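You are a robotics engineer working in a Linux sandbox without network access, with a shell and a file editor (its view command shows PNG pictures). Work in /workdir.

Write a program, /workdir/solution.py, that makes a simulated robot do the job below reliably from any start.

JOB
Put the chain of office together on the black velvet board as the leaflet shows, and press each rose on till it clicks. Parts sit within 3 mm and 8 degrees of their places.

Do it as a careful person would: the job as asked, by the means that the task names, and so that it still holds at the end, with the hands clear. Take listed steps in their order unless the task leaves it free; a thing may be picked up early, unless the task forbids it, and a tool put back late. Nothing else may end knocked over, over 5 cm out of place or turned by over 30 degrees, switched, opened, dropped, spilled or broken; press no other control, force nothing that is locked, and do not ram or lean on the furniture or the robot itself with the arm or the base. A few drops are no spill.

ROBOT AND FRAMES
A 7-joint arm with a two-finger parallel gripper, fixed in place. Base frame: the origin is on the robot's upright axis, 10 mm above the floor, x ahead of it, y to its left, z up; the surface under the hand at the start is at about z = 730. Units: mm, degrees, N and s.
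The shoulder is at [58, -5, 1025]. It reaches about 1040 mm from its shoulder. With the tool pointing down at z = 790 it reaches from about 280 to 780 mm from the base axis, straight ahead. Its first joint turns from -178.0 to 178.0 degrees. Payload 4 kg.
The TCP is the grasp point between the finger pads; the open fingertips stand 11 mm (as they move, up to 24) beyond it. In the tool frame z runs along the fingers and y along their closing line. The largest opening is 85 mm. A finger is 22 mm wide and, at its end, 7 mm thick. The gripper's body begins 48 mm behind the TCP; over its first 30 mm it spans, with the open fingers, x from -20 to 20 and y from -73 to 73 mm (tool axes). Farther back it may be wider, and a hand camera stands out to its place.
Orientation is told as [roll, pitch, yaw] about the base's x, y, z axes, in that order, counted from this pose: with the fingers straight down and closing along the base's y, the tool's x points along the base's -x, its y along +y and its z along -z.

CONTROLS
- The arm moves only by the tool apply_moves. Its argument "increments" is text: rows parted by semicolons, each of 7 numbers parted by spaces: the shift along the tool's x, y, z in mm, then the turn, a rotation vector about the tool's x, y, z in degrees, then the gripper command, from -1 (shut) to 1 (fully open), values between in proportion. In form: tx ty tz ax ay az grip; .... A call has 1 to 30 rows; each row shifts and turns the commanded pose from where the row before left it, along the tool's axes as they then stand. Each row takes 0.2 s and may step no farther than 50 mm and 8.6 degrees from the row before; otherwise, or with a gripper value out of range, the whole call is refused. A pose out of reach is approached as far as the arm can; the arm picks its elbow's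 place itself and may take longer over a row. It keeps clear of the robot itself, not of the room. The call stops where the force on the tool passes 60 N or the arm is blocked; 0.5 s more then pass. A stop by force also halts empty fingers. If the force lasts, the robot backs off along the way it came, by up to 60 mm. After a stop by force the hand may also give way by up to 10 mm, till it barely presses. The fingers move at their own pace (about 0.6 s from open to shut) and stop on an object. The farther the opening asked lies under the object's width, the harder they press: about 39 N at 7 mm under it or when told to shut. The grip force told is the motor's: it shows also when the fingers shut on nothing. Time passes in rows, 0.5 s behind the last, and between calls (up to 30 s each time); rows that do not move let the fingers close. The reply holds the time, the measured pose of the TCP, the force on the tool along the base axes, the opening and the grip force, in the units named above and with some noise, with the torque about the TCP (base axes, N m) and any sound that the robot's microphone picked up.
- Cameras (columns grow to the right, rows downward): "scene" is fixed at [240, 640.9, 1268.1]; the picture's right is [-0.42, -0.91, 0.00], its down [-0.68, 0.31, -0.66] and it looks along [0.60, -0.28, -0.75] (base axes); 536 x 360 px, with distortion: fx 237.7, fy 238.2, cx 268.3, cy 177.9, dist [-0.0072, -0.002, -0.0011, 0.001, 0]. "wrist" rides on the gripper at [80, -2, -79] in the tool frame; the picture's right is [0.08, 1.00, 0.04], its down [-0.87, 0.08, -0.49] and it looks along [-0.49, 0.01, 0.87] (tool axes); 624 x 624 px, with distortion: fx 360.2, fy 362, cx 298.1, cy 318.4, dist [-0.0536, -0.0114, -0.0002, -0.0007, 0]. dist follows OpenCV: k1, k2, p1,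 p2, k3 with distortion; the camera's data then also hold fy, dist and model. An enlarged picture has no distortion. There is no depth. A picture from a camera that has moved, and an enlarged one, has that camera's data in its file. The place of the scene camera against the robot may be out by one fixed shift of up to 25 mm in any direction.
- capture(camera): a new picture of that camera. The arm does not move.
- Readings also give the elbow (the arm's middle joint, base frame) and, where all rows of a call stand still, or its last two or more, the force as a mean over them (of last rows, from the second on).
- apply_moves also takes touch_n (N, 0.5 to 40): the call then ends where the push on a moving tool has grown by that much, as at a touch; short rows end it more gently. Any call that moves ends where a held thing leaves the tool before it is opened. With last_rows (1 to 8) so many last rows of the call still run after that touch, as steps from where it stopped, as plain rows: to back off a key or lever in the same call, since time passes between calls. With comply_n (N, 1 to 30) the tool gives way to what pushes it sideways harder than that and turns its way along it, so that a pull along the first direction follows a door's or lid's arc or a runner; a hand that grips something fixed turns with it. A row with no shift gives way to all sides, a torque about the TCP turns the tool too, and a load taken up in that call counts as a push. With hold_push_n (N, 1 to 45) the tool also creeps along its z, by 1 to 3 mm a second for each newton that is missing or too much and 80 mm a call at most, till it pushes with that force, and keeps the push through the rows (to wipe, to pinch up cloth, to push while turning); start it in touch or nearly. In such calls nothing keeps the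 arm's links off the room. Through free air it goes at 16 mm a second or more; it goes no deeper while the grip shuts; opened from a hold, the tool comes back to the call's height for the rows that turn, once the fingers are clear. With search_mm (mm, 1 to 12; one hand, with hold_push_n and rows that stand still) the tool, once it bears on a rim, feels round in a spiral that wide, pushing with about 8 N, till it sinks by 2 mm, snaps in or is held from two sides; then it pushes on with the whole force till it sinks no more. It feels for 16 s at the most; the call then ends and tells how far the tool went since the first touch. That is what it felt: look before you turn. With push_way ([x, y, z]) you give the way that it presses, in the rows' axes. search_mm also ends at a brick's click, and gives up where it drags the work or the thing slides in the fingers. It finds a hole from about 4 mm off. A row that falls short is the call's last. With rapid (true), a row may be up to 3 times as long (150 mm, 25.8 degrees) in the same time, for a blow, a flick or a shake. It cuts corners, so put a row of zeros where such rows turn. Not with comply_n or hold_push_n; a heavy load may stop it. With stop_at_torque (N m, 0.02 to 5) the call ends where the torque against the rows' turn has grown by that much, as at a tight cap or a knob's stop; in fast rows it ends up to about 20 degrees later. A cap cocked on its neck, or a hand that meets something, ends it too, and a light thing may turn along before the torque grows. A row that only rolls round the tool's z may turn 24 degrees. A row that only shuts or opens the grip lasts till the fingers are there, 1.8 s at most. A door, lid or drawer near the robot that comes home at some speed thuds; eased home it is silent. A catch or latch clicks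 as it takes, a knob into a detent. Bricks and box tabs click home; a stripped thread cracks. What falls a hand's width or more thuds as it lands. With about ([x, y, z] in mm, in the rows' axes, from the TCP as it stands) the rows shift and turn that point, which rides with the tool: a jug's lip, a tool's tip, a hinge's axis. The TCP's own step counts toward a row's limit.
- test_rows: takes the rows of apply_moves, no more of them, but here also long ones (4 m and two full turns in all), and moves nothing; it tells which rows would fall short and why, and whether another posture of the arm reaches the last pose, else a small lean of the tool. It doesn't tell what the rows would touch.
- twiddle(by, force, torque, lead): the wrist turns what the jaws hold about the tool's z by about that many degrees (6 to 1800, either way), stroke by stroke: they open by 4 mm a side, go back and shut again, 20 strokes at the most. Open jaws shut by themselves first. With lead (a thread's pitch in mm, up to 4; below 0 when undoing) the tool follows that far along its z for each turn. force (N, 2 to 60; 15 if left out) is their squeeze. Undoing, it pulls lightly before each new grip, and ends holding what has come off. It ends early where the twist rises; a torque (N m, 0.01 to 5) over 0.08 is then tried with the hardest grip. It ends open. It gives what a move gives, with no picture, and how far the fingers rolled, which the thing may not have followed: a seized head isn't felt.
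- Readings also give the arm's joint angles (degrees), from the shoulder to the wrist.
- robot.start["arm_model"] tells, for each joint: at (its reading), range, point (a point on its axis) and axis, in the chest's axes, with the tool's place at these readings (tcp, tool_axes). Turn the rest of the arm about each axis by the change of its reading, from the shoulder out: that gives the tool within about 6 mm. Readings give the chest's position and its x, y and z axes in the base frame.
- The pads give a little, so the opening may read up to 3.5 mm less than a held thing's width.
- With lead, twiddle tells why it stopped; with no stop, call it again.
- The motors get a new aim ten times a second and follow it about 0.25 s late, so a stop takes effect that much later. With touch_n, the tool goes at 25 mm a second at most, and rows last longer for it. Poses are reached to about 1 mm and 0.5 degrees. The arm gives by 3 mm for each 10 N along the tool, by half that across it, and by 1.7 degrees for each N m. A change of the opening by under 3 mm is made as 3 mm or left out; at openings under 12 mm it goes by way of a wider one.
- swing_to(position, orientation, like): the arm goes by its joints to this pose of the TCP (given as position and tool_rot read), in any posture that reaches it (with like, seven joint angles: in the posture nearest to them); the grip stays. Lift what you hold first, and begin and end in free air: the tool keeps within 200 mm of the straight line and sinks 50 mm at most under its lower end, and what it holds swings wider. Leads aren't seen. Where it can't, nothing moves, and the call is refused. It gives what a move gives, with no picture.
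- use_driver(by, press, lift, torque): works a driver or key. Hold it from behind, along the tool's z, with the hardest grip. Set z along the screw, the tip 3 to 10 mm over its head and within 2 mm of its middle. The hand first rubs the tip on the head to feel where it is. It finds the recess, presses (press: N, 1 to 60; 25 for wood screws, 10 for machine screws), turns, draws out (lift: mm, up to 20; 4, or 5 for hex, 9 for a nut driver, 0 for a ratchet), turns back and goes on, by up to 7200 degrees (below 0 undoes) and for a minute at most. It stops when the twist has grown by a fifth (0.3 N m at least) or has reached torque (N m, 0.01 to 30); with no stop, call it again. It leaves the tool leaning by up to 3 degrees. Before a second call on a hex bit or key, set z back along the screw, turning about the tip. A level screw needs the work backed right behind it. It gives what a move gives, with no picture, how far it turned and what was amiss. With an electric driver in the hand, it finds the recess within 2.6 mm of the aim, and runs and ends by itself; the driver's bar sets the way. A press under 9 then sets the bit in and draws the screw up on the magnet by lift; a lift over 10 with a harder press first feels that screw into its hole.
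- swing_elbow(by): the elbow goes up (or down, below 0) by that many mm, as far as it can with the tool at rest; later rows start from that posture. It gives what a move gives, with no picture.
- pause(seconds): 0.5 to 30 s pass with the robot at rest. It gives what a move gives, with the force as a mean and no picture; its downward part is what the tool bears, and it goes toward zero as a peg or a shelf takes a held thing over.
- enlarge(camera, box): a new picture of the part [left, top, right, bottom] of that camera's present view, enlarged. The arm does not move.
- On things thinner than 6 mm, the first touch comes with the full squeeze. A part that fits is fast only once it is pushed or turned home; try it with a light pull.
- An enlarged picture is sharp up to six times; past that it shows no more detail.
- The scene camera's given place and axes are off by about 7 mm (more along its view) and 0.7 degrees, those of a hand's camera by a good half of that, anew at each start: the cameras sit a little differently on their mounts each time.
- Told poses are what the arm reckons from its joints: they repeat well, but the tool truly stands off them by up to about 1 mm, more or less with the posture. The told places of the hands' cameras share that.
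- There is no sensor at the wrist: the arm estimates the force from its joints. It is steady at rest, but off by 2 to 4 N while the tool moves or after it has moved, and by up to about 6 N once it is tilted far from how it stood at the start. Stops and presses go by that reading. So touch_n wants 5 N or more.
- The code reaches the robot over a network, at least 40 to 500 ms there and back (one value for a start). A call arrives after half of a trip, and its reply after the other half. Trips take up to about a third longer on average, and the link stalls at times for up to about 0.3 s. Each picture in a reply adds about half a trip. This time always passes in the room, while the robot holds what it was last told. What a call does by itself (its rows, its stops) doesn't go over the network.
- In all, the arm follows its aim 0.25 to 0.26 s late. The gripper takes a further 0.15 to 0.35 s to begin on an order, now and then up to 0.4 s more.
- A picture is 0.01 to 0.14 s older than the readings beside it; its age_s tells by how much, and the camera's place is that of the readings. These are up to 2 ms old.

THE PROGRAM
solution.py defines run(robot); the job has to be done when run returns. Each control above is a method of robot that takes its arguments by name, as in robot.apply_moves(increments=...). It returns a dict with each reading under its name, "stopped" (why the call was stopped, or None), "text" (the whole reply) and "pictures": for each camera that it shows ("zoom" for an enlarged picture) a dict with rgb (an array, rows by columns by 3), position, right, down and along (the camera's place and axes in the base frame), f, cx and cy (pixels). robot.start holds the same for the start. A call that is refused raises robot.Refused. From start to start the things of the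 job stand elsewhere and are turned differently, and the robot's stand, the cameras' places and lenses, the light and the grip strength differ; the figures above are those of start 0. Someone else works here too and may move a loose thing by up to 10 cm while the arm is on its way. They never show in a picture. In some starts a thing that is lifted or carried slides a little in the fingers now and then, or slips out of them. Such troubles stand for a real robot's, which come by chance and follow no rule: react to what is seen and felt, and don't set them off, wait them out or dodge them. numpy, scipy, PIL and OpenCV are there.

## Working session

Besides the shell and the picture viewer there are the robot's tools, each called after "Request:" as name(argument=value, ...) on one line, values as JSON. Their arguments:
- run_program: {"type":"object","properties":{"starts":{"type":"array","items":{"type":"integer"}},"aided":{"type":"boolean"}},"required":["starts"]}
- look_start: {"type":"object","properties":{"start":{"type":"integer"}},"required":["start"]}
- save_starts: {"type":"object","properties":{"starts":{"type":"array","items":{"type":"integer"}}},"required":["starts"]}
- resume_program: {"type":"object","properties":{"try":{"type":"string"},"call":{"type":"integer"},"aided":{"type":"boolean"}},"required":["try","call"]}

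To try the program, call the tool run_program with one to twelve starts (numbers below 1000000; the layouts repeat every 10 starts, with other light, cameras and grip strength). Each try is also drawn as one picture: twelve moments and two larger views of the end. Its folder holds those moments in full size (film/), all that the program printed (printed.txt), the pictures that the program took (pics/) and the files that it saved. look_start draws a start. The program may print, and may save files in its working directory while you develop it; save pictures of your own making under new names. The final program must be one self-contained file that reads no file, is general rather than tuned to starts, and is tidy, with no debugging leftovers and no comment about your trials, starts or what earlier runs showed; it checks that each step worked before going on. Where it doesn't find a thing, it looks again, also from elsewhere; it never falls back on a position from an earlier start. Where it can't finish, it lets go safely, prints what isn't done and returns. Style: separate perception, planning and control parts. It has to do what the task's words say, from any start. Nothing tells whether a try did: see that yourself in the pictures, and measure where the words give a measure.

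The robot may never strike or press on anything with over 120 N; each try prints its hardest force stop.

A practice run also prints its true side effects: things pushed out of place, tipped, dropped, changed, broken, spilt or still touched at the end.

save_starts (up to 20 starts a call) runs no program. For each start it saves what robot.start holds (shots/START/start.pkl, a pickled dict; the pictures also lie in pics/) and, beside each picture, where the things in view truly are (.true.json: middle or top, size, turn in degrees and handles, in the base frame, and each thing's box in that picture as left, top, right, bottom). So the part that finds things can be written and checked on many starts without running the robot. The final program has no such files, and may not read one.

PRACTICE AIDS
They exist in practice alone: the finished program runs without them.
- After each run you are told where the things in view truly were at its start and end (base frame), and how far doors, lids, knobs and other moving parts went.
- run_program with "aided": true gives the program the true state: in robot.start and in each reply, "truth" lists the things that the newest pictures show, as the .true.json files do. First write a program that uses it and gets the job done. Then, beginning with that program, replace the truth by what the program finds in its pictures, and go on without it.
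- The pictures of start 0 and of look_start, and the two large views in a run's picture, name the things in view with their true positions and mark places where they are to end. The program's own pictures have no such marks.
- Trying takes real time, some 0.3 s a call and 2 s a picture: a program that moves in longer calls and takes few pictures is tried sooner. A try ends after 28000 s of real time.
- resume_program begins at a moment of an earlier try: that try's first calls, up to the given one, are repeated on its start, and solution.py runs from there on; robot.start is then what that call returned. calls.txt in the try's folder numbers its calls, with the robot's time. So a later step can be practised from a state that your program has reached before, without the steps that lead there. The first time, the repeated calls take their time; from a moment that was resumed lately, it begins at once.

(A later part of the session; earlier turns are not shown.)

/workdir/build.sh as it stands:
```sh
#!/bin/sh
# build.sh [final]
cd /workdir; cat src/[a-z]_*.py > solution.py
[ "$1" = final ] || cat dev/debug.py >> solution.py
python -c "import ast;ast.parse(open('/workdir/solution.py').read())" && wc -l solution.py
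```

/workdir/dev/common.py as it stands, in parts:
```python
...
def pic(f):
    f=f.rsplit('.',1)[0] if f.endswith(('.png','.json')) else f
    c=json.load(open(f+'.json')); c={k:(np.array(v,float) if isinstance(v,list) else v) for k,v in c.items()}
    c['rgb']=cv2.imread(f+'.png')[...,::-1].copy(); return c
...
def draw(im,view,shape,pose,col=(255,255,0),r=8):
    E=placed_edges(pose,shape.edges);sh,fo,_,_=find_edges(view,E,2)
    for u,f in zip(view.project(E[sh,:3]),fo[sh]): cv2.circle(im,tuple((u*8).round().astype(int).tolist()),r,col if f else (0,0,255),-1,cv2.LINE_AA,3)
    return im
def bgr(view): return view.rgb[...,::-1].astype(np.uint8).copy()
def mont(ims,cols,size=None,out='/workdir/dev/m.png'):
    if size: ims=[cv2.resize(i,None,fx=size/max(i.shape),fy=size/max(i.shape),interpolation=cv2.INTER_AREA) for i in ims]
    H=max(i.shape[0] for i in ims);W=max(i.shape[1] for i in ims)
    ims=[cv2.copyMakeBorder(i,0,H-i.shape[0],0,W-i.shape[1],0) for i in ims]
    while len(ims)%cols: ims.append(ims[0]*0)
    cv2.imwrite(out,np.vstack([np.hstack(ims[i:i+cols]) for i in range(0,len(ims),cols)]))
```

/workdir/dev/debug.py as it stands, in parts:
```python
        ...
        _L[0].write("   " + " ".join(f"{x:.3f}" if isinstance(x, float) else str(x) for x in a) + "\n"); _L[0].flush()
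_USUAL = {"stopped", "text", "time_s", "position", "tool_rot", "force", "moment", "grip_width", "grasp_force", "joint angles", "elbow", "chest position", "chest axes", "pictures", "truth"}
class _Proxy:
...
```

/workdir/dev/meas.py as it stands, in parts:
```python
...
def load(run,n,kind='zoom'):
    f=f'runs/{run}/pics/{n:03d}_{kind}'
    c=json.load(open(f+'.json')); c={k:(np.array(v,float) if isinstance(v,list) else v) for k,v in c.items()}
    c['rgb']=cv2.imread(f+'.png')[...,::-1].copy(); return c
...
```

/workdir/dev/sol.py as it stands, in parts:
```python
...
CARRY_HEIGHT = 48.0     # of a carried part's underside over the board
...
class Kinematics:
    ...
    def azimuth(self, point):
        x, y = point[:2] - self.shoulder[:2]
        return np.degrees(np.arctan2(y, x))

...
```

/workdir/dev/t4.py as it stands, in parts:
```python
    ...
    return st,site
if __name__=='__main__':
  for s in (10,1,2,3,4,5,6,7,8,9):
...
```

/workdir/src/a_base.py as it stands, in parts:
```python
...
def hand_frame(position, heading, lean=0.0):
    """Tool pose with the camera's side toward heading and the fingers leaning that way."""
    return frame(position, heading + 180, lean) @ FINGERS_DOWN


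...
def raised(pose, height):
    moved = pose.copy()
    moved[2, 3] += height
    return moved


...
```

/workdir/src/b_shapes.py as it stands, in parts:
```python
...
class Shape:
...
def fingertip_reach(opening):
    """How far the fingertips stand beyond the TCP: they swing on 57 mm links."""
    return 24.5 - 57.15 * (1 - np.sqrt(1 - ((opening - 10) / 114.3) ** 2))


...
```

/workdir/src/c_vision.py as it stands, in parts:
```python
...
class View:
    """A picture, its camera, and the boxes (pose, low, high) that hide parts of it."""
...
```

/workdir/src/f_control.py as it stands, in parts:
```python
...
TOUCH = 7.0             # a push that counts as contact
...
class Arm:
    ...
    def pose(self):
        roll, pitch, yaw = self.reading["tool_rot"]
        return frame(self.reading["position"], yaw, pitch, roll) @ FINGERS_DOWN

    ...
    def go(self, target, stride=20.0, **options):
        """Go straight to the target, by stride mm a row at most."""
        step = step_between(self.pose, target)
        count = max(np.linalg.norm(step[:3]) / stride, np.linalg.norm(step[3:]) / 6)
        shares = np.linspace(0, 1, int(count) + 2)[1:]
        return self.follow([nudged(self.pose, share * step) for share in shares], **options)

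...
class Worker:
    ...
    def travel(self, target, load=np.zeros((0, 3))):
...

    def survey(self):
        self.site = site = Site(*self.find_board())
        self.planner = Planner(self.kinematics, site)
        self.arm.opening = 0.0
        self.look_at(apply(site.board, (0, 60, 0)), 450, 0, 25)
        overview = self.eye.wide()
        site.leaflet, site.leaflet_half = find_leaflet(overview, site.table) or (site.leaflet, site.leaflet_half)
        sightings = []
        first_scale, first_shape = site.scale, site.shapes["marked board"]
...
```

```bash
cd /workdir && cut -c1-230 runs/008_start0/log.txt | grep -v enlarge | head -32; python - <<'EOF'
p='src/f_control.py';s=open(p).read()
s=s.replace('''    def survey(self):''','''    def feel(self, point):
        """The height at which the shut fingertips meet the surface near the point."""
        tip = fingertip_reach(0)
        tool = hand_frame(point + (0, 0, tip), self.kinematics.azimuth(point))
        self.travel(raised(tool, CARRY_HEIGHT))
        self.arm.go(raised(tool, 8), 10)
        self.arm.go(raised(tool, -10), 1, touch_n=TOUCH)
        return self.arm.pose[2, 3] - tip

    def survey(self):''')
open(p,'w').write(s)
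EOF
./build.sh
```

```text
#1 swing_t {'position': array([ 411.,  191., 1080.]), 'orientation': array([   0.,   25., -151.]), 'like': array([ 29.,  -5.,   0., 110.,   0.,  50.,  -0.])} -> t=8.6 p=[411.8, 190.5, 1079.9] r=[-0.1, 25.1, -151.3] F=[0.2, 1.0, -1
#2 capture {'camera': 'wrist'} X={'taken': ''}
#3 apply_m n=2 d=[12.8 32.9  7.1] g=0.0  -> t=10.8 p=[439.7, 168.1, 1079.1] r=[-0.1, 24.9, -156.2] F=[0.4, 0.9, -1.5] w=0.0/30.7 q=[26, -2, 2, 108, 0, 49, 0] X={"joints allow a turn about the tool's z of": [170.0, -170.0]}
#4 capture {'camera': 'wrist'} X={'taken': ''}
#5 apply_m n=2 d=[-33.3 -11.1 -15.2] g=0.0  -> t=12.0 p=[401.7, 163.2, 1078.9] r=[0.3, 25.3, -153.5] F=[0.0, 3.8, -2.0] w=0.0/30.9 q=[26, -8, 1, 113, 0, 50, 1] X={"joints allow a turn about the tool's z of": [180.0, -180.0]}
   locate marked board s=0.87 [499.09 223.49 748.56] yaw=-87.9 d= [-2.41 -0.42  3.56  0.02 -0.45  0.11]
   calib [ 0.    0.   -0.   -0.17 -0.08 -0.01] [497.68 223.34 748.74] -87.879 0.975
#7 apply_m n=5 d=[ 58.7  -0.9 142. ] g=0.0  -> t=14.2 p=[489.4, 207.5, 958.8] r=[-0.1, 4.5, -153.8] F=[-0.9, 1.7, -1.8] w=0.0/30.5 q=[26, 24, 1, 93, -1, 59, 1] X={"joints allow a turn about the tool's z of": [230.0, -230.0]}
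   locate marked board s=0.92 [498.93 223.85 745.23] yaw=-87.9 d= [ 1.25  0.51 -3.51  0.09 -0.07  0.01]
   calib [-0.19  1.82 -0.89 -0.31 -0.08  0.  ] [496.19 222.59 742.07] -87.874 0.991
#9 apply_m n=15 d=[-38.2 -76.7  50.8] g=0.0  -> t=18.9 p=[490.5, 300.2, 899.1] r=[-0.3, 20.3, 105.8] F=[-1.4, -1.0, -1.8] w=0.0/30.9 q=[62, 45, 32, 75, -3, 72, -110] X={"joints allow a turn about the tool's z of": [100.0, -320.0]}
#10 swing_e {'by': 200} -> t=20.0 p=[491.9, 299.9, 898.9] r=[-0.3, 20.2, 105.9] F=[-1.5, -0.7, -1.3] w=0.0/30.9 q=[59, 45, 26, 74, 1, 72, -112] X={'out of reach, approached as far as the arm can': 'row 1'}
   locate marked board s=0.93 [492.   227.83 742.38] yaw=-87.8 d= [-4.2   5.24  0.31  0.04 -0.02  0.07]
   calib [-3.8  -0.48 -1.37 -0.32 -0.08 -0.04] [496.27 226.94 742.17] -87.818 0.991
#12 apply_m n=4 d=[18.   9.6 75.7] g=0.0  -> t=22.5 p=[494.4, 264.8, 828.3] r=[-0.1, -0.3, 116.3] F=[-1.2, 3.0, 0.7] w=0.0/30.0 q=[39, 40, 13, 91, -11, 49, -85] X={"joints allow a turn about the tool's z of": [130.0, -320.0]}
   locate marked board s=0.90 [496.38 226.72 741.97] yaw=-87.8 d= [ 0.11 -0.22 -0.2   0.09 -0.1  -0.01]
   calib [-3.7  -0.7  -0.92 -0.35 -0.08 -0.04] [496.25 226.84 741.64] -87.821 0.991
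#14 apply_m n=27 d=[ 22.8  73.5 -75.3] g=0.0  -> t=29.5 p=[566.8, 164.2, 898.1] r=[0.0, 20.1, -53.2] F=[0.3, 5.1, -2.3] w=0.0/30.5 q=[-16, 54, -52, 70, 21, 75, 98] X={"joints allow a turn about the tool's z of": [320.0, -100.0]}
#15 swing_e {'by': 200} -> t=31.4 p=[566.4, 164.4, 898.2] r=[-0.2, 20.1, -53.4] F=[2.0, 3.8, -0.3] w=0.0/31.1 q=[-3, 46, -21, 71, -3, 73, 114] X={'out of reach, approached as far as the arm can': 'row 1'}
   locate marked board s=0.92 [495.72 226.76 741.38] yaw=-87.8 d= [-0.53 -0.08 -0.26 -0.14 -0.06 -0.  ]
   calib [-3.2  -0.92 -0.64 -0.4  -0.1  -0.2 ] [496.03 226.7  741.32] -87.662 0.991
#17 apply_m n=4 d=[21.5 -9.8 76.6] g=0.0  -> t=34.0 p=[537.9, 191.1, 827.6] r=[0.3, -0.2, -63.4] F=[-1.1, 2.0, -0.3] w=0.0/30.2 q=[16, 42, -9, 90, 8, 49, 88] X={"joints allow a turn about the tool's z of": [320.0, -130.0]}
   locate marked board s=0.95 [496.14 226.85 740.86] yaw=-87.7 d= [ 0.11  0.14 -0.46 -0.2  -0.07 -0.04]
   calib [-3.27 -0.77 -0.82 -0.38 -0.1  -0.19] [496.04 226.74 741.32] -87.678 0.991
#19 apply_m n=12 d=[ -0.3 -54.4  -0.4] g=0.0  -> t=38.1 p=[479.7, 206.6, 827.8] r=[0.0, -0.3, -153.7] F=[0.9, 0.5, -0.1] w=0.0/30.4 q=[36, 37, 15, 100, -13, 45, 12] X={"joints allow a turn about the tool's z of": [230.0, -230.0]}
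   locate marked board s=0.83 [496.14 226.67 741.28] yaw=-87.7 d= [ 0.11 -0.07 -0.03  0.11  0.09 -0.05]
   calib [-3.33 -0.73 -0.85 -0.38 -0.1  -0.15] [496.05 226.75 741.32] -87.716 0.991
   CRASH Traceback (most recent call last):
  File "solution.py", line 1316, in run
    try: _run(_Proxy(robot))
         ~~~~^^^^^^^^^^^^^^^
  File "solution.py", line 1253, in run
1329 solution.py
```

Request:
run_program(starts=[0])

```text
start 0: the program ran to its end; ended at 271 s after 181 calls; force stops 0; side effects: none; picture: runs/009_start0/film.png
truly, at the start (base frame, mm): gilt back plate middle [401.0, 524.0, 740.0], turned -21.0 degrees; gilt back plate middle [583.0, 502.0, 740.0], turned 113.0 degrees; pendant plate middle [679.0, 538.0, 740.0], turned 69.0 degrees; gilt back plate middle [415.0, 617.0, 740.0], turned -108.0 degrees; gilt back plate middle [463.0, 686.0, 740.0], turned -46.0 degrees; gilt link middle [671.0, -98.0, 736.0], turned 91.0 degrees; gilt link middle [566.0, -157.0, 736.0], turned -167.0 degrees; gilt link middle [487.0, -297.0, 736.0], turned -111.0 degrees; gilt link middle [657.0, -263.0, 736.0], turned 8.0 degrees; red enamel rose middle [376.0, -176.0, 737.0], turned -87.0 degrees; white enamel rose middle [407.0, -63.0, 737.0], turned 120.0 degrees; red enamel rose middle [357.0, -293.0, 737.0], turned -15.0 degrees; white enamel rose middle [568.0, -82.0, 737.0], turned 101.0 degrees; red enamel rose middle [341.0, -116.0, 737.0], turned 151.0 degrees; chain leaflet middle [752.0, 209.0, 868.0], turned -90.0 degrees
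truly, at the end (base frame, mm): gilt back plate middle [553.0, 374.0, 752.0], turned 44.0 degrees; gilt back plate middle [515.0, 149.0, 752.0], turned -64.0 degrees; pendant plate middle [459.0, 226.0, 752.0], turned -88.0 degrees; gilt back plate middle [508.0, 306.0, 752.0], turned -112.0 degrees; gilt back plate middle [565.0, 85.0, 752.0], turned -40.0 degrees; gilt link middle [527.0, 342.0, 755.0], turned -124.0 degrees; gilt link middle [538.0, -108.0, 736.0], turned 158.0 degrees; gilt link middle [487.0, -297.0, 736.0], turned -111.0 degrees; gilt link middle [657.0, -263.0, 736.0], turned 8.0 degrees; red enamel rose middle [376.0, -176.0, 737.0], turned -87.0 degrees; white enamel rose middle [407.0, -63.0, 737.0], turned 120.0 degrees; red enamel rose middle [357.0, -293.0, 737.0], turned -15.0 degrees; white enamel rose middle [568.0, -82.0, 737.0], turned 101.0 degrees; red enamel rose middle [341.0, -116.0, 737.0], turned 151.0 degrees; chain leaflet middle [752.0, 209.0, 868.0], turned -90.0 degrees
ine 1264, in run
    worker.carry_out(step)
    ~~~~~~~~~~~~~~~~^^^^^^
  File "solution.py", line 1257, in carry_out
    self.put(transfer, self.take(transfer), step)
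    ~~~~~~~~^^^^^^^^^^^^^^^^^^^^^^^^^^^^^^^^^^^^^
  File "solution.py", line 1215, in put
    self.travel(frame(back) @ hover, load)
    ~~~~~~~~~~~^^^^^^^^^^^^^^^^^^^^^^^^^^^
  File "solution.py", line 1116, in travel
    raise Setback(f"the arm stopped on its way: {arm.reading['stopped']}")
<run_path>.Setback: the arm stopped on its way: stopped in row 4: the held thing left the tool; the commanded pose is now the measured one
```

```bash
cd /workdir && sed -i 's/"pictures", "truth"}/"pictures", "truth", "taken", "joints allow a turn about the tool'"'"'s z of"}/' dev/debug.py && cat > dev/lg.sh <<'EOF'
#!/bin/sh
# lg.sh run : compact log
sed -e "s/ X={\"joints allow[^]]*\]}//; s/\"joints allow[^]]*\]//" -e 's/apply_m //' -e 's/, /,/g' -e 's/  */ /g' /workdir/runs/$1/log.txt | grep -v -e '^#[0-9]* enlarge' -e '^#[0-9]* capture'
EOF
chmod +x dev/lg.sh; dev/lg.sh 009_start0 | sed -n '/^#21 /,$p' | cut -c1-260 | head -72
```

```text
(no output)
```

```bash
cd /workdir && dev/lg.sh 009_start0 | sed -n '/PLAN link/,/CRASH/p' | cut -c1-230;  dev/lg.sh 009_start0 | grep -e down -e 'in hand'; cat > dev/fits.py <<'EOF'
from common import *
# fits.py run cols size n1 n2 ... (call numbers)
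run=sys.argv[1];F=pickle.load(open(f'runs/{run}/fits.pkl','rb'))
L=[l.split() for l in open(f'runs/{run}/log.txt') if l.startswith('#') and l.split()[1] in('enlarge','capture')]
files=dict(zip([int(l[0][1:]) for l in L],[f for f in sorted(glob.glob(f'runs/{run}/pics/*.png'),key=lambda f:int(os.path.basename(f).split('_')[0])) if '/000_' not in f][-len(L):]))
def view_at(n):
    v=View(pic(files[n]))
    for f in F:
        if f[0]==n: v.pose,v.blinds=f[4],f[5]
    return v
if __name__=='__main__':
  ims=[]
  for a in sys.argv[4:]:
    n=abs(int(a));v=view_at(n);im=bgr(v);t=f'#{n}'
    for f in F:
        if f[0]==n and int(a)>0:
            draw(im,v,Shape('',f[2],0,0),f[3]);t+=f' {f[1]} {f[6]:.2f}'
    cv2.putText(im,t,(4,22),0,0.7,(0,255,255),2);ims.append(im)
  mont(ims,int(sys.argv[2]),int(sys.argv[3]))
EOF
grep enlarge runs/009_start0/log.txt | cut -d' ' -f1 | tr '\n' ' '
```

```text
 PLAN link between plates 1 and 2 cost=1 final=True from=[ 672. -100. 734.] across=90 cy=0 lean=0 twist=-80->20 (0.2s)
#157 n=24 d=[49.3 7.4 -8.3] g=25.4 -> t=237.6 p=[672.3,-99.6,817.7] r=[0.7,0.0,91.6] F=[-0.8,0.9,-0.6] w=25.2/0.1 q=[2,56,26,63,-23,67,-65]
#158 swing_e {'by': 200} -> t=238.6 p=[672.5,-99.8,818.1] r=[0.4,0.0,91.6] F=[-0.3,2.1,-0.5] w=25.2/0.1 q=[0,55,20,63,-18,65,-68] X={'out of reach,approached as far as the arm can': 'row 1'}
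 locate link s=0.96 [671.53 -99.11 731.26] yaw=91.2 d= [-0.63 0.8 -2.7 -0.08 -0.01 -0.05]
#160 n=3 d=[-0.7 0.7 44.2] g=25.4 -> t=239.9 p=[671.4,-99.2,773.6] r=[0.0,0.2,91.1] F=[0.3,1.7,-1.0] w=25.2/0.0 q=[0,58,19,66,-19,59,-68]
#161 n=5 d=[-0.1 -0.1 13.7] g=25.4 {'touch_n': 7.0} -> t=241.4 p=[671.4,-99.1,760.6] r=[-0.2,-0.3,91.1] F=[-0.7,1.4,-0.9] w=25.2/0.0 q=[-1,59,19,66,-19,58,-68]
#162 n=1 d=[0. 0. 0.] g=0.0 -> t=242.6 p=[671.4,-99.1,760.5] r=[-0.2,-0.3,91.1] F=[-1.0,1.6,-0.7] w=15.7/38.7 q=[-1,59,19,66,-19,58,-68]
#163 n=5 d=[ -0.3 -0.2 -58.5] g=0.0 -> t=244.1 p=[671.8,-98.7,819.4] r=[-0.2,-0.3,91.1] F=[-0.8,2.7,1.0] w=15.7/38.7 q=[0,54,20,64,-18,64,-69]
#164 n=23 d=[-151.5 -157.5 1.7] g=0.0 -> t=249.3 p=[517.3,323.1,817.0] r=[0.0,-0.6,-124.1] F=[-0.2,1.5,-0.7] w=15.7/39.0 q=[26,49,-16,78,15,56,10]
 locate link s=0.78 [517.18 323.46 787.55] yaw=-124.1 d= [ 0.31 0.13 -0.2 0.3 0.21 0.01]
 in hand [-0.45 0.15 -0.42 -0.14 0.51 0.06]
 locate pegs s=0.67 [529.05 341.36 749.68] yaw=-123.7 d= [-0.47 0.06 1.11 0.01 -0.01 0.06]
#166 n=4 d=[21.8 -0.7 30.5] g=0.0 -> t=250.9 p=[528.8,341.6,787.2] r=[-0.1,-0.5,-123.7] F=[-0.3,0.6,-0.4] w=15.7/39.3 q=[28,53,-16,74,16,55,10]
#167 n=1 d=[-0.2 0.1 0.9] g=0.0 -> t=251.8 p=[528.6,341.5,786.5] r=[0.4,-0.4,-123.7] F=[0.2,1.6,0.7] w=15.7/38.5 q=[28,53,-16,75,16,54,9]
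 locate link s=0.93 [528.94 341.23 756.66] yaw=-123.6 d= [-0.01 -0.14 -0.17 -0.01 -0.01 0.05]
#169 n=9 d=[ 0. 0.2 12.5] g=0.0 {'touch_n': 7.0} -> t=254.4 p=[529.6,340.9,779.8] r=[-0.1,-0.5,-123.7] F=[-0.5,0.9,-0.3] w=15.7/38.9 q=[28,54,-16,75,16,54,10] STOP=stopped in row 9: the force on the tool changed by as much as was 
 down [ 0.84 -0.43 1.79 0.14 0.19 0.07]
#170 n=1 d=[0. 0. 0.] g=0.0 -> t=255.2 p=[528.6,341.8,779.5] r=[-0.1,-0.5,-123.7] F=[0.4,1.0,-0.4] w=15.7/39.1 q=[28,54,-16,75,16,54,9]
#171 n=1 d=[0. 0. 0.] g=20.4 -> t=256.1 p=[528.6,341.8,779.5] r=[-0.1,-0.5,-123.7] F=[0.3,1.0,-0.4] w=20.3/0.0 q=[28,54,-16,75,16,54,9]
#172 n=4 d=[ -0.2 1.1 -39.6] g=20.4 -> t=257.4 p=[529.4,340.3,819.5] r=[-0.1,-0.4,-123.7] F=[-0.9,3.5,-1.0] w=20.3/0.0 q=[28,51,-16,73,15,59,10]
 locate link s=0.93 [528.63 341.42 749.92] yaw=-123.6 d= [-0.41 0.06 1.34 0.12 0.1 0.11]
 PLAN link between plates 2 and 3 cost=1 final=True from=[ 565. -158. 734.] across=90 cy=0 lean=0 twist=30->49 (0.1s)
#174 n=16 d=[-256.6 414.5 1.4] g=25.4 -> t=262.2 p=[563.7,-156.5,819.4] r=[-0.1,0.1,-167.2] F=[-1.2,1.4,-1.1] w=25.2/0.1 q=[-22,44,-7,87,6,50,25]
 locate link s=0.91 [ 566.51 -157.67 731.14] yaw=12.6 d= [ 1.72 0.21 -2.81 0. -0.07 -0.06]
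#176 n=3 d=[ 2.4 1.8 45.5] g=25.4 -> t=264.2 p=[566.8,-159.2,773.5] r=[-0.1,0.1,-167.7] F=[-1.6,3.0,-1.1] w=25.2/0.1 q=[-22,48,-6,88,7,44,25]
#177 n=1 d=[ 0. -1.6 -0.4] g=25.4 -> t=265.1 p=[566.2,-157.6,773.7] r=[0.3,-0.1,-167.8] F=[-1.5,1.8,-0.6] w=25.2/0.0 q=[-21,48,-6,88,7,44,24]
#178 n=5 d=[ 0.3 0.1 13.8] g=25.4 {'touch_n': 7.0} -> t=266.7 p=[567.0,-157.2,759.9] r=[-0.1,0.1,-167.2] F=[-0.9,1.3,-0.3] w=25.2/0.1 q=[-21,49,-6,88,7,43,25]
#179 n=1 d=[0. 0. 0.] g=0.0 -> t=267.8 p=[567.1,-157.1,760.0] r=[-0.1,0.1,-167.2] F=[-0.7,1.2,-0.1] w=15.7/38.9 q=[-21,49,-6,88,7,43,25]
#180 n=5 d=[ 0.1 -0.1 -58.7] g=0.0 -> t=269.4 p=[567.3,-157.6,818.1] r=[-0.1,0.2,-167.3] F=[0.5,1.9,-1.8] w=15.7/38.6 q=[-22,44,-7,86,6,50,25]
#181 n=13 d=[ 215.7 -320.7 0.4] g=0.0 -> t=270.8 p=[549.7,-64.8,818.6] r=[-0.1,-0.1,-151.6] F=[0.5,1.7,-1.6] w=0.0/28.3 q=[-14,41,-11,94,10,46,28] STOP=stopped in row 4: the held thing left the tool; the commanded pose is now the 
 SETBACK the arm stopped on its way: stopped in row 4: the held thing left the tool; the commanded pose is now the measured one
 CRASH Traceback (most recent call last):
 in hand [-0.23 -0.03 0.46 0.31 0.25 0.22]
 down [-0.49 0.67 0.94 -0.21 -0.11 -0.22]
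 in hand [ 0.23 0.28 1.36 0.02 -0.35 -0.06]
 down [ 0.59 -0.24 3.25 -0.14 -0.13 0.23]
 in hand [-1. 0.26 0.44 0.19 0.06 0.04]
 down [ 0.07 0.02 1.15 -0.09 -0.03 0.16]
 in hand [ 0.4 -0.25 0.34 -0.25 0.1 0.17]
 down [ 0.33 0.31 1.08 0.1 0.23 -0.02]
 in hand [-1.17 0.25 -1.35 -0.09 1.32 0.03]
 down [-0.62 1.01 1.89 0.2 -0.13 0.11]
 in hand [-0.26 -0.53 1.25 -0.3 -0. 0.01]
 down [ 0.41 0.16 3.09 0.17 -0.26 -0.08]
 in hand [-0.45 0.15 -0.42 -0.14 0.51 0.06]
 down [ 0.84 -0.43 1.79 0.14 0.19 0.07]
#6 #8 #11 #13 #16 #18 #21 #26 #29 #32 #35 #40 #44 #46 #48 #56 #59 #64 #67 #75 #80 #85 #87 #94 #98 #103 #105 #111 #115 #120 #122 #128 #133 #138 #140 #146 #151 #156 #159 #165 #168 #173 #175 
```

```bash
cd /workdir && dev/lg.sh 009_start0 | sed -n '/^#22 /,/^#92 /p' | sed 's/STOP=stopped in \(row [0-9]*\): the force on the tool changed[^=]*/TOUCH \1 /' | cut -c1-330; grep '^#24 ' runs/009_start0/log.txt
```

```text
#22 n=2 d=[-26.2 -34. 14.3] g=0.0 -> t=41.8 p=[440.4,224.6,813.9] r=[-0.1,-0.3,-149.8] F=[-0.2,1.5,0.7] w=0.0/30.2 q=[47,37,24,106,-22,42,20]
#23 n=5 d=[ 0.7 0.6 40.2] g=0.0 -> t=43.4 p=[441.5,223.4,773.8] r=[0.3,-0.1,-149.4] F=[-0.8,-0.1,-0.6] w=0.0/30.8 q=[45,41,21,108,-24,36,22]
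#24 n=19 d=[ 0.2 -1.1 18.1] g=0.0 {'touch_n': 7.0} -> t=46.3 p=[441.5,224.4,766.1] r=[0.0,0.3,-149.3] F=[-0.1,0.5,1.3] w=0.0/30.4 q=[44,42,20,108,-24,34,22] TOUCH row 12 ={,'stopped in row 12': "the force on the tool changed by as much as was asked; the commanded pose now lies on the row's line,as far along as the tool got"}
 felt 741.819 741.410
 calib [-3.58 -0.32 -1.34 -0.37 -0.06 -0.08] [496.11 226.54 741.81] -87.770 0.992
#25 n=11 d=[ 17. -119.8 -295.6] g=0.0 -> t=49.1 p=[352.1,307.7,1063.8] r=[0.1,15.2,-133.5] F=[-0.3,2.1,-1.7] w=0.0/30.1 q=[66,5,21,100,-3,60,3]
 detect [('plate',402,524,728,0.87)]
#27 n=9 d=[ 227.3 -135.7 62. ] g=0.0 -> t=54.1 p=[385.6,578.2,1061.6] r=[-0.4,14.8,-119.1] F=[0.7,1.6,1.0] w=0.0/30.8 q=[67,40,18,48,-14,78,7]
 detect [('plate',402,522,729,0.82),('plate',584,502,733,0.81),('plate',464,685,729,0.8),('plate',417,617,730,0.76)]
#30 n=7 d=[ 83.6 196.2 46.4] g=0.0 -> t=58.9 p=[601.1,540.1,1045.7] r=[0.1,25.0,-134.8] F=[-0.6,2.5,0.7] w=0.0/30.9 q=[50,50,19,36,-17,71,6]
 detect [('pendant',647,551,733,0.81),('plate',416,617,728,0.9),('plate',464,685,730,0.86)]
#33 n=11 d=[-222.5 241.8 -102.8] g=0.0 -> t=65.3 p=[539.9,199.5,1064.3] r=[0.0,15.1,-156.7] F=[0.3,3.4,-0.8] w=0.0/30.3 q=[43,19,29,84,-12,64,11]
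#34 swing_e {'by': 200} -> t=66.1 p=[540.1,199.8,1064.1] r=[0.1,15.1,-156.6] F=[0.4,3.2,-0.8] w=0.0/30.6 q=[43,19,29,84,-12,64,11] X={'out of reach,approached as far as the arm can': 'row 1'}
 detect []
#37 n=12 d=[ 66.6 353.2 19.2] g=0.0 -> t=71.4 p=[647.1,-151.0,1062.2] r=[0.0,15.0,165.7] F=[-0.9,0.6,-0.5] w=0.0/30.4 q=[6,33,40,66,-25,74,16]
#38 swing_e {'by': 200} -> t=72.5 p=[647.0,-151.1,1062.3] r=[-0.1,15.0,165.7] F=[-1.0,0.7,-0.7] w=0.0/30.2 q=[3,32,34,65,-21,72,14] X={'out of reach,approached as far as the arm can': 'row 1'}
 detect [('link',672,-100,734,0.95),('link',658,-263,734,0.91),('white rose',571,-85,736,0.89),('link',490,-297,735,0.82),('link',567,-158,731,0.74)]
#41 n=9 d=[-232.8 101.3 -63.3] g=0.0 -> t=76.9 p=[385.0,-164.6,1063.0] r=[-0.1,15.1,153.5] F=[-1.2,1.6,-1.5] w=0.0/30.2 q=[13,-5,37,109,4,60,-3]
#42 swing_e {'by': 200} -> t=77.8 p=[385.4,-164.4,1063.6] r=[0.1,14.9,153.5] F=[-1.0,1.8,-1.2] w=0.0/31.3 q=[13,-4,37,109,4,60,-3] X={'out of reach,approached as far as the arm can': 'row 1'}
 detect [('link',565,-158,734,0.95),('white rose',407,-66,736,0.89),('link',487,-297,734,0.87),('red rose',343,-118,736,0.87),('red rose',378,-178,737,0.87),('red rose',359,-292,737,0.86),('link',670,-100,733,0.86),('white rose',567,-85,736,0.86),('link',656,-263,733,0.75)]
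#45 n=8 d=[ -76.1 -213.6 -20. ] g=0.0 -> t=82.2 p=[340.8,63.9,1062.7] r=[0.5,15.0,-166.5] F=[-0.2,1.0,-1.8] w=0.0/30.6 q=[30,-14,13,117,5,62,-6]
 detect [('white rose',568,-81,733,0.91),('white rose',407,-61,736,0.9),('red rose',378,-173,736,0.88),('red rose',343,-113,736,0.87)]
 bulky [[790.67 753.24 61.63 790.9 ]]
 PLAN pendant in nest 3 cost=89 final=False from=[647. 551. 733.] across=45 cy=0 lean=20 twist=-19->-21 (0.2s)
#47 n=20 d=[ 348.5 -364.1 368.5] g=64.6 -> t=89.6 p=[645.1,551.6,818.5] r=[-0.3,20.0,-155.9] F=[-1.5,2.0,-0.6] w=64.8/0.1 q=[47,70,4,31,4,61,-23]
 locate pendant s=0.71 [646.73 550.74 731.24] yaw=69.2 d= [ 0.02 0.11 -1.44 0.02 0.06 -0.21]
#49 n=3 d=[-17.5 1.6 46.4] g=64.6 -> t=91.1 p=[645.9,549.8,768.7] r=[-0.3,20.2,-155.9] F=[-0.4,1.8,0.0] w=64.8/0.0 q=[47,73,4,34,4,54,-24]
#50 n=1 d=[-0.5 -0.5 -0.4] g=64.6 -> t=91.8 p=[644.5,550.3,768.7] r=[0.0,19.8,-155.8] F=[-0.3,1.0,-0.8] w=64.8/0.0 q=[47,73,4,33,4,56,-24]
#51 n=1 d=[ 0.5 0.5 -0. ] g=64.6 -> t=92.8 p=[645.2,550.3,768.9] r=[0.1,20.1,-155.8] F=[0.0,1.0,0.2] w=64.8/0.0 q=[47,73,4,34,4,55,-24]
#52 n=5 d=[-4.9 0.2 13.1] g=64.6 {'touch_n': 7.0} -> t=94.4 p=[645.4,550.1,755.0] r=[0.1,20.1,-155.8] F=[0.5,0.9,0.9] w=64.8/0.1 q=[47,74,4,34,4,54,-24]
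#53 n=1 d=[0. 0. 0.] g=0.0 -> t=96.2 p=[645.2,550.2,754.9] r=[0.0,20.1,-155.9] F=[0.0,0.5,1.2] w=53.6/39.0 q=[47,74,4,34,4,54,-24]
#54 n=5 d=[ 20.1 0. -55. ] g=0.0 -> t=97.8 p=[644.9,549.8,813.1] r=[0.0,19.9,-155.9] F=[-0.6,0.9,-2.3] w=53.6/38.5 q=[47,70,4,32,4,60,-23]
#55 n=11 d=[-302.7 52.4 -110.6] g=0.0 -> t=100.7 p=[376.7,363.2,812.8] r=[0.1,20.3,-152.7] F=[0.1,2.3,-2.8] w=53.6/39.5 q=[64,33,13,118,9,12,-36]
 locate pendant s=0.85 [378.55 363.97 789.05] yaw=72.5 d= [ 0.04 -0.03 0.1 -0.12 0.22 0.14]
 in hand [-0.23 -0.03 0.46 0.31 0.25 0.22]
#57 n=5 d=[ 6.6 -0.7 45.6] g=0.0 -> t=102.6 p=[396.6,373.6,772.3] r=[0.1,20.2,-152.7] F=[-0.6,1.8,-1.4] w=53.6/38.7 q=[62,40,12,115,9,7,-35]
#58 n=1 d=[-0.4 -0.5 -0.1] g=0.0 -> t=103.4 p=[395.8,373.9,772.3] r=[-0.3,20.6,-153.3] F=[-0.8,2.2,-1.7] w=53.6/38.8 q=[62,40,12,116,9,6,-36]
 locate pendant s=0.82 [397.7 374.82 748.73] yaw=71.9 d= [ 0.01 0.05 0.07 -0.02 0.06 -0.02]
#60 n=8 d=[-3.7 0.2 10.3] g=0.0 {'touch_n': 7.0} -> t=105.7 p=[395.5,374.5,766.3] r=[0.3,20.4,-153.1] F=[-0.3,0.7,0.3] w=53.6/38.8 q=[63,41,13,115,9,6,-36] TOUCH row 8 ={,'stopped in row 8': "the force on the tool changed by as much as was asked; the commanded pose now lies on the row's line,as far along as the tool got"}
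 down [-0.49 0.67 0.94 -0.21 -0.11 -0.22]
#61 n=1 d=[0. 0. 0.] g=0.0 -> t=106.5 p=[395.5,374.5,766.3] r=[0.3,20.4,-153.1] F=[-0.4,0.6,0.3] w=53.6/39.0 q=[63,41,13,115,9,6,-36]
#62 n=1 d=[0. 0. 0.] g=59.5 -> t=107.6 p=[396.4,374.0,766.3] r=[0.2,20.4,-153.0] F=[-0.5,1.4,-0.3] w=59.6/0.2 q=[63,41,13,115,9,6,-36]
#63 n=5 d=[ 16.1 0.1 -44.3] g=59.5 -> t=109.2 p=[395.2,373.8,814.3] r=[-0.2,20.1,-152.7] F=[-0.8,0.3,-0.4] w=59.6/0.0 q=[61,35,11,114,9,14,-34]
 locate pendant s=0.87 [398.42 374.38 742.81] yaw=72.0 d= [ 0.77 -0.07 1. 0. 0.49 -0.25]
 PLAN pendant in nest 3 cost=0 final=True from=[398. 374. 742.] across=0 cy=0 lean=0 twist=114->-25 (0.2s)
#65 n=20 d=[0. 1.9 2.5] g=63.5 -> t=114.2 p=[397.3,374.4,812.4] r=[-0.1,-0.3,-17.8] F=[-1.5,0.6,0.0] w=63.5/0.0 q=[22,50,-45,92,41,56,81]
#66 swing_e {'by': 200} -> t=116.5 p=[397.8,374.3,811.5] r=[-0.2,-0.1,-17.8] F=[-1.4,2.0,-0.9] w=63.5/0.1 q=[46,42,-3,92,3,46,112] X={'out of reach,approached as far as the arm can': 'row 1'}
 locate pendant s=0.88 [398.29 374.27 742.88] yaw=72.0 d= [ 0.64 -0.19 1.07 0.04 0.05 -0.21]
#68 n=2 d=[-0.4 0.2 33.5] g=63.5 -> t=117.7 p=[399.0,374.2,777.5] r=[-0.2,-0.1,-17.8] F=[-0.2,2.2,0.1] w=63.5/0.1 q=[46,45,-3,94,3,42,112]
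#69 n=1 d=[ 0.7 -0.2 -0.5] g=63.5 -> t=118.4 p=[397.9,374.5,779.1] r=[0.4,-0.2,-18.4] F=[-0.3,2.2,0.0] w=63.5/0.2 q=[46,45,-3,94,3,41,111]
#70 n=6 d=[-0.4 -0.2 15.1] g=63.5 {'touch_n': 7.0} -> t=120.2 p=[397.6,374.4,763.2] r=[-0.2,-0.1,-17.8] F=[-1.7,1.7,-1.5] w=63.5/0.2 q=[46,46,-3,94,4,40,111]
#71 n=1 d=[0. 0. 0.] g=0.0 -> t=122.0 p=[398.0,374.3,763.7] r=[-0.1,0.2,-17.7] F=[-1.2,2.9,-1.7] w=52.4/38.7 q=[46,46,-3,94,3,40,112]
#72 n=4 d=[ 0.2 -0.1 -46.9] g=0.0 -> t=123.3 p=[398.4,374.1,810.9] r=[-0.1,0.3,-17.8] F=[-1.7,3.2,-3.0] w=52.4/38.5 q=[46,42,-3,92,2,46,113]
#73 n=20 d=[-101.3 60.3 -0.3] g=0.0 -> t=127.9 p=[474.8,225.5,811.1] r=[0.0,0.1,-177.6] F=[-0.2,3.4,-1.4] w=52.4/38.4 q=[53,43,39,101,-35,49,4]
#74 swing_e {'by': 200} -> t=129.8 p=[474.3,225.9,810.7] r=[0.0,0.2,-177.5] F=[-0.3,0.8,-3.0] w=52.4/38.7 q=[33,38,7,100,-7,42,-20] X={'out of reach,approached as far as the arm can': 'row 1'}
 locate pendant s=0.73 [474.76 225.83 789.74] yaw=-87.6 d= [ 0.64 -0.12 -0.01 -0.22 -0.17 0.22]
 in hand [ 0.23 0.28 1.36 0.02 -0.35 -0.06]
 locate nest s=0.93 [495.79 226.94 741.25] yaw=-87.8 d= [-0.32 0.39 -0.56 -0.02 -0.02 -0.02]
#76 n=5 d=[21.2 -0.1 41.2] g=0.0 -> t=131.8 p=[495.8,226.9,768.8] r=[-0.3,0.2,-178.0] F=[-1.4,0.7,-1.4] w=52.4/38.9 q=[31,44,6,97,-8,38,-19]
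#77 n=1 d=[-0.3 -0.2 -0.8] g=0.0 -> t=132.5 p=[495.2,227.2,770.3] r=[-0.5,-0.1,-177.4] F=[-1.1,1.2,-2.4] w=52.4/38.7 q=[31,44,6,97,-8,39,-18]
#78 n=1 d=[0.3 0.2 0.7] g=0.0 -> t=133.3 p=[495.2,227.1,770.3] r=[-0.5,-0.1,-178.0] F=[-1.3,0.7,-1.9] w=52.4/39.0 q=[31,44,6,97,-8,39,-18]
#79 n=1 d=[0.3 0.1 0.7] g=0.0 -> t=134.0 p=[495.9,226.6,768.7] r=[0.0,-0.3,-177.5] F=[-0.8,1.9,-1.3] w=52.4/38.7 q=[31,45,6,97,-7,39,-18]
 locate pendant s=0.80 [496.24 226.56 747.81] yaw=-87.4 d= [-0.07 0.01 -0.02 0.02 0.11 0.14]
#81 n=7 d=[-0.3 -0.4 10.1] g=0.0 {'touch_n': 7.0} -> t=136.3 p=[496.1,226.8,765.9] r=[-0.2,0.1,-177.5] F=[-0.6,2.5,0.7] w=52.4/39.1 q=[31,45,6,97,-7,38,-18] TOUCH row 6 ={,'stopped in row 6': "the force on the tool changed by as much as was asked; the commanded pose now lies on the row's line,as far along as the tool got"}
 down [ 0.59 -0.24 3.25 -0.14 -0.13 0.23]
#82 n=1 d=[0. 0. 0.] g=0.0 -> t=137.0 p=[496.1,226.8,765.9] r=[-0.2,0.1,-177.5] F=[-0.5,2.6,0.8] w=52.4/38.6 q=[31,45,6,97,-7,38,-18]
#83 n=1 d=[0. 0. 0.] g=58.5 -> t=138.2 p=[496.1,226.8,766.0] r=[-0.2,0.1,-177.5] F=[0.0,2.3,0.7] w=58.9/0.1 q=[31,45,6,97,-7,38,-18]
#84 n=5 d=[ 0.4 0.1 -44.6] g=58.5 -> t=139.7 p=[496.3,226.0,810.9] r=[-0.2,0.2,-177.5] F=[1.1,2.1,-1.8] w=58.9/0.1 q=[32,40,7,96,-7,44,-19]
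 locate pendant s=0.85 [496.51 226.6 742.34] yaw=-87.9 d= [ 0.73 -0.34 0.53 -0.14 -0.34 -0.09]
 PLAN plate in nest 1 cost=0 final=True from=[402. 524. 728.] across=90 cy=0 lean=0 twist=-78->7 (0.3s)
#86 n=10 d=[-135. -279.5 -2.3] g=51.8 -> t=142.8 p=[403.2,525.4,813.3] r=[0.2,0.2,158.6] F=[1.2,1.1,-1.2] w=51.7/0.1 q=[63,56,15,61,-13,64,-70]
 locate plate s=0.97 [401.7 523.46 731.13] yaw=158.7 d= [-0.39 -0.6 2.75 0.01 -0.03 0.01]
#88 n=3 d=[-0.8 2.3 44.7] g=51.8 -> t=144.2 p=[402.0,522.9,768.6] r=[-0.4,-0.5,158.6] F=[-0.3,2.9,-2.1] w=51.7/0.0 q=[63,58,14,64,-14,58,-69]
#89 n=1 d=[-0.5 -0.4 0. ] g=51.8 -> t=144.9 p=[401.7,523.4,768.7] r=[0.2,0.1,158.7] F=[-1.3,2.3,-1.5] w=51.7/0.0 q=[63,59,14,64,-14,59,-70]
#90 n=5 d=[-0. -0.1 14.1] g=51.8 {'touch_n': 7.0} -> t=146.5 p=[401.1,523.7,754.3] r=[0.2,0.0,158.6] F=[0.1,2.8,0.1] w=51.7/0.0 q=[63,60,14,64,-14,58,-70]
#91 n=1 d=[0. 0. 0.] g=0.0 -> t=148.2 p=[401.9,523.5,754.6] r=[-0.3,0.0,158.6] F=[1.3,1.9,-0.3] w=40.9/38.9 q=[63,60,14,65,-14,57,-69]
#92 n=5 d=[ 0. -0.3 -58.7] g=0.0 -> t=149.7 p=[401.1,523.6,813.1] r=[-0.2,0.0,158.6] F=[0.6,0.3,-2.8] w=40.9/38.3 q=[63,55,14,63,-13,63,-70]
#24 apply_m n=19 d=[ 0.2 -1.1 18.1] g=0.0 {'touch_n': 7.0} -> t=46.3 p=[441.5, 224.4, 766.1] r=[0.0, 0.3, -149.3] F=[-0.1, 0.5, 1.3] w=0.0/30.4 q=[44, 42, 20, 108, -24, 34, 22] STOP=stopped in row 12: the force on the tool changed by as much as was asked; the commanded pose now lies on the row's line, as far along as the tool got X={"joints allow a turn about the tool's z of": [230.0, -230.0], 'stopped in row 12': "the force on the tool changed by as much as was asked; the commanded pose now lies on the row's line, as far along as the tool got"}
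```

```bash
cd /workdir && python dev/fits.py 009_start0 4 400 59 64 85 87 103 105 111 151 165 168 173 175
```

```text
(no output)
```

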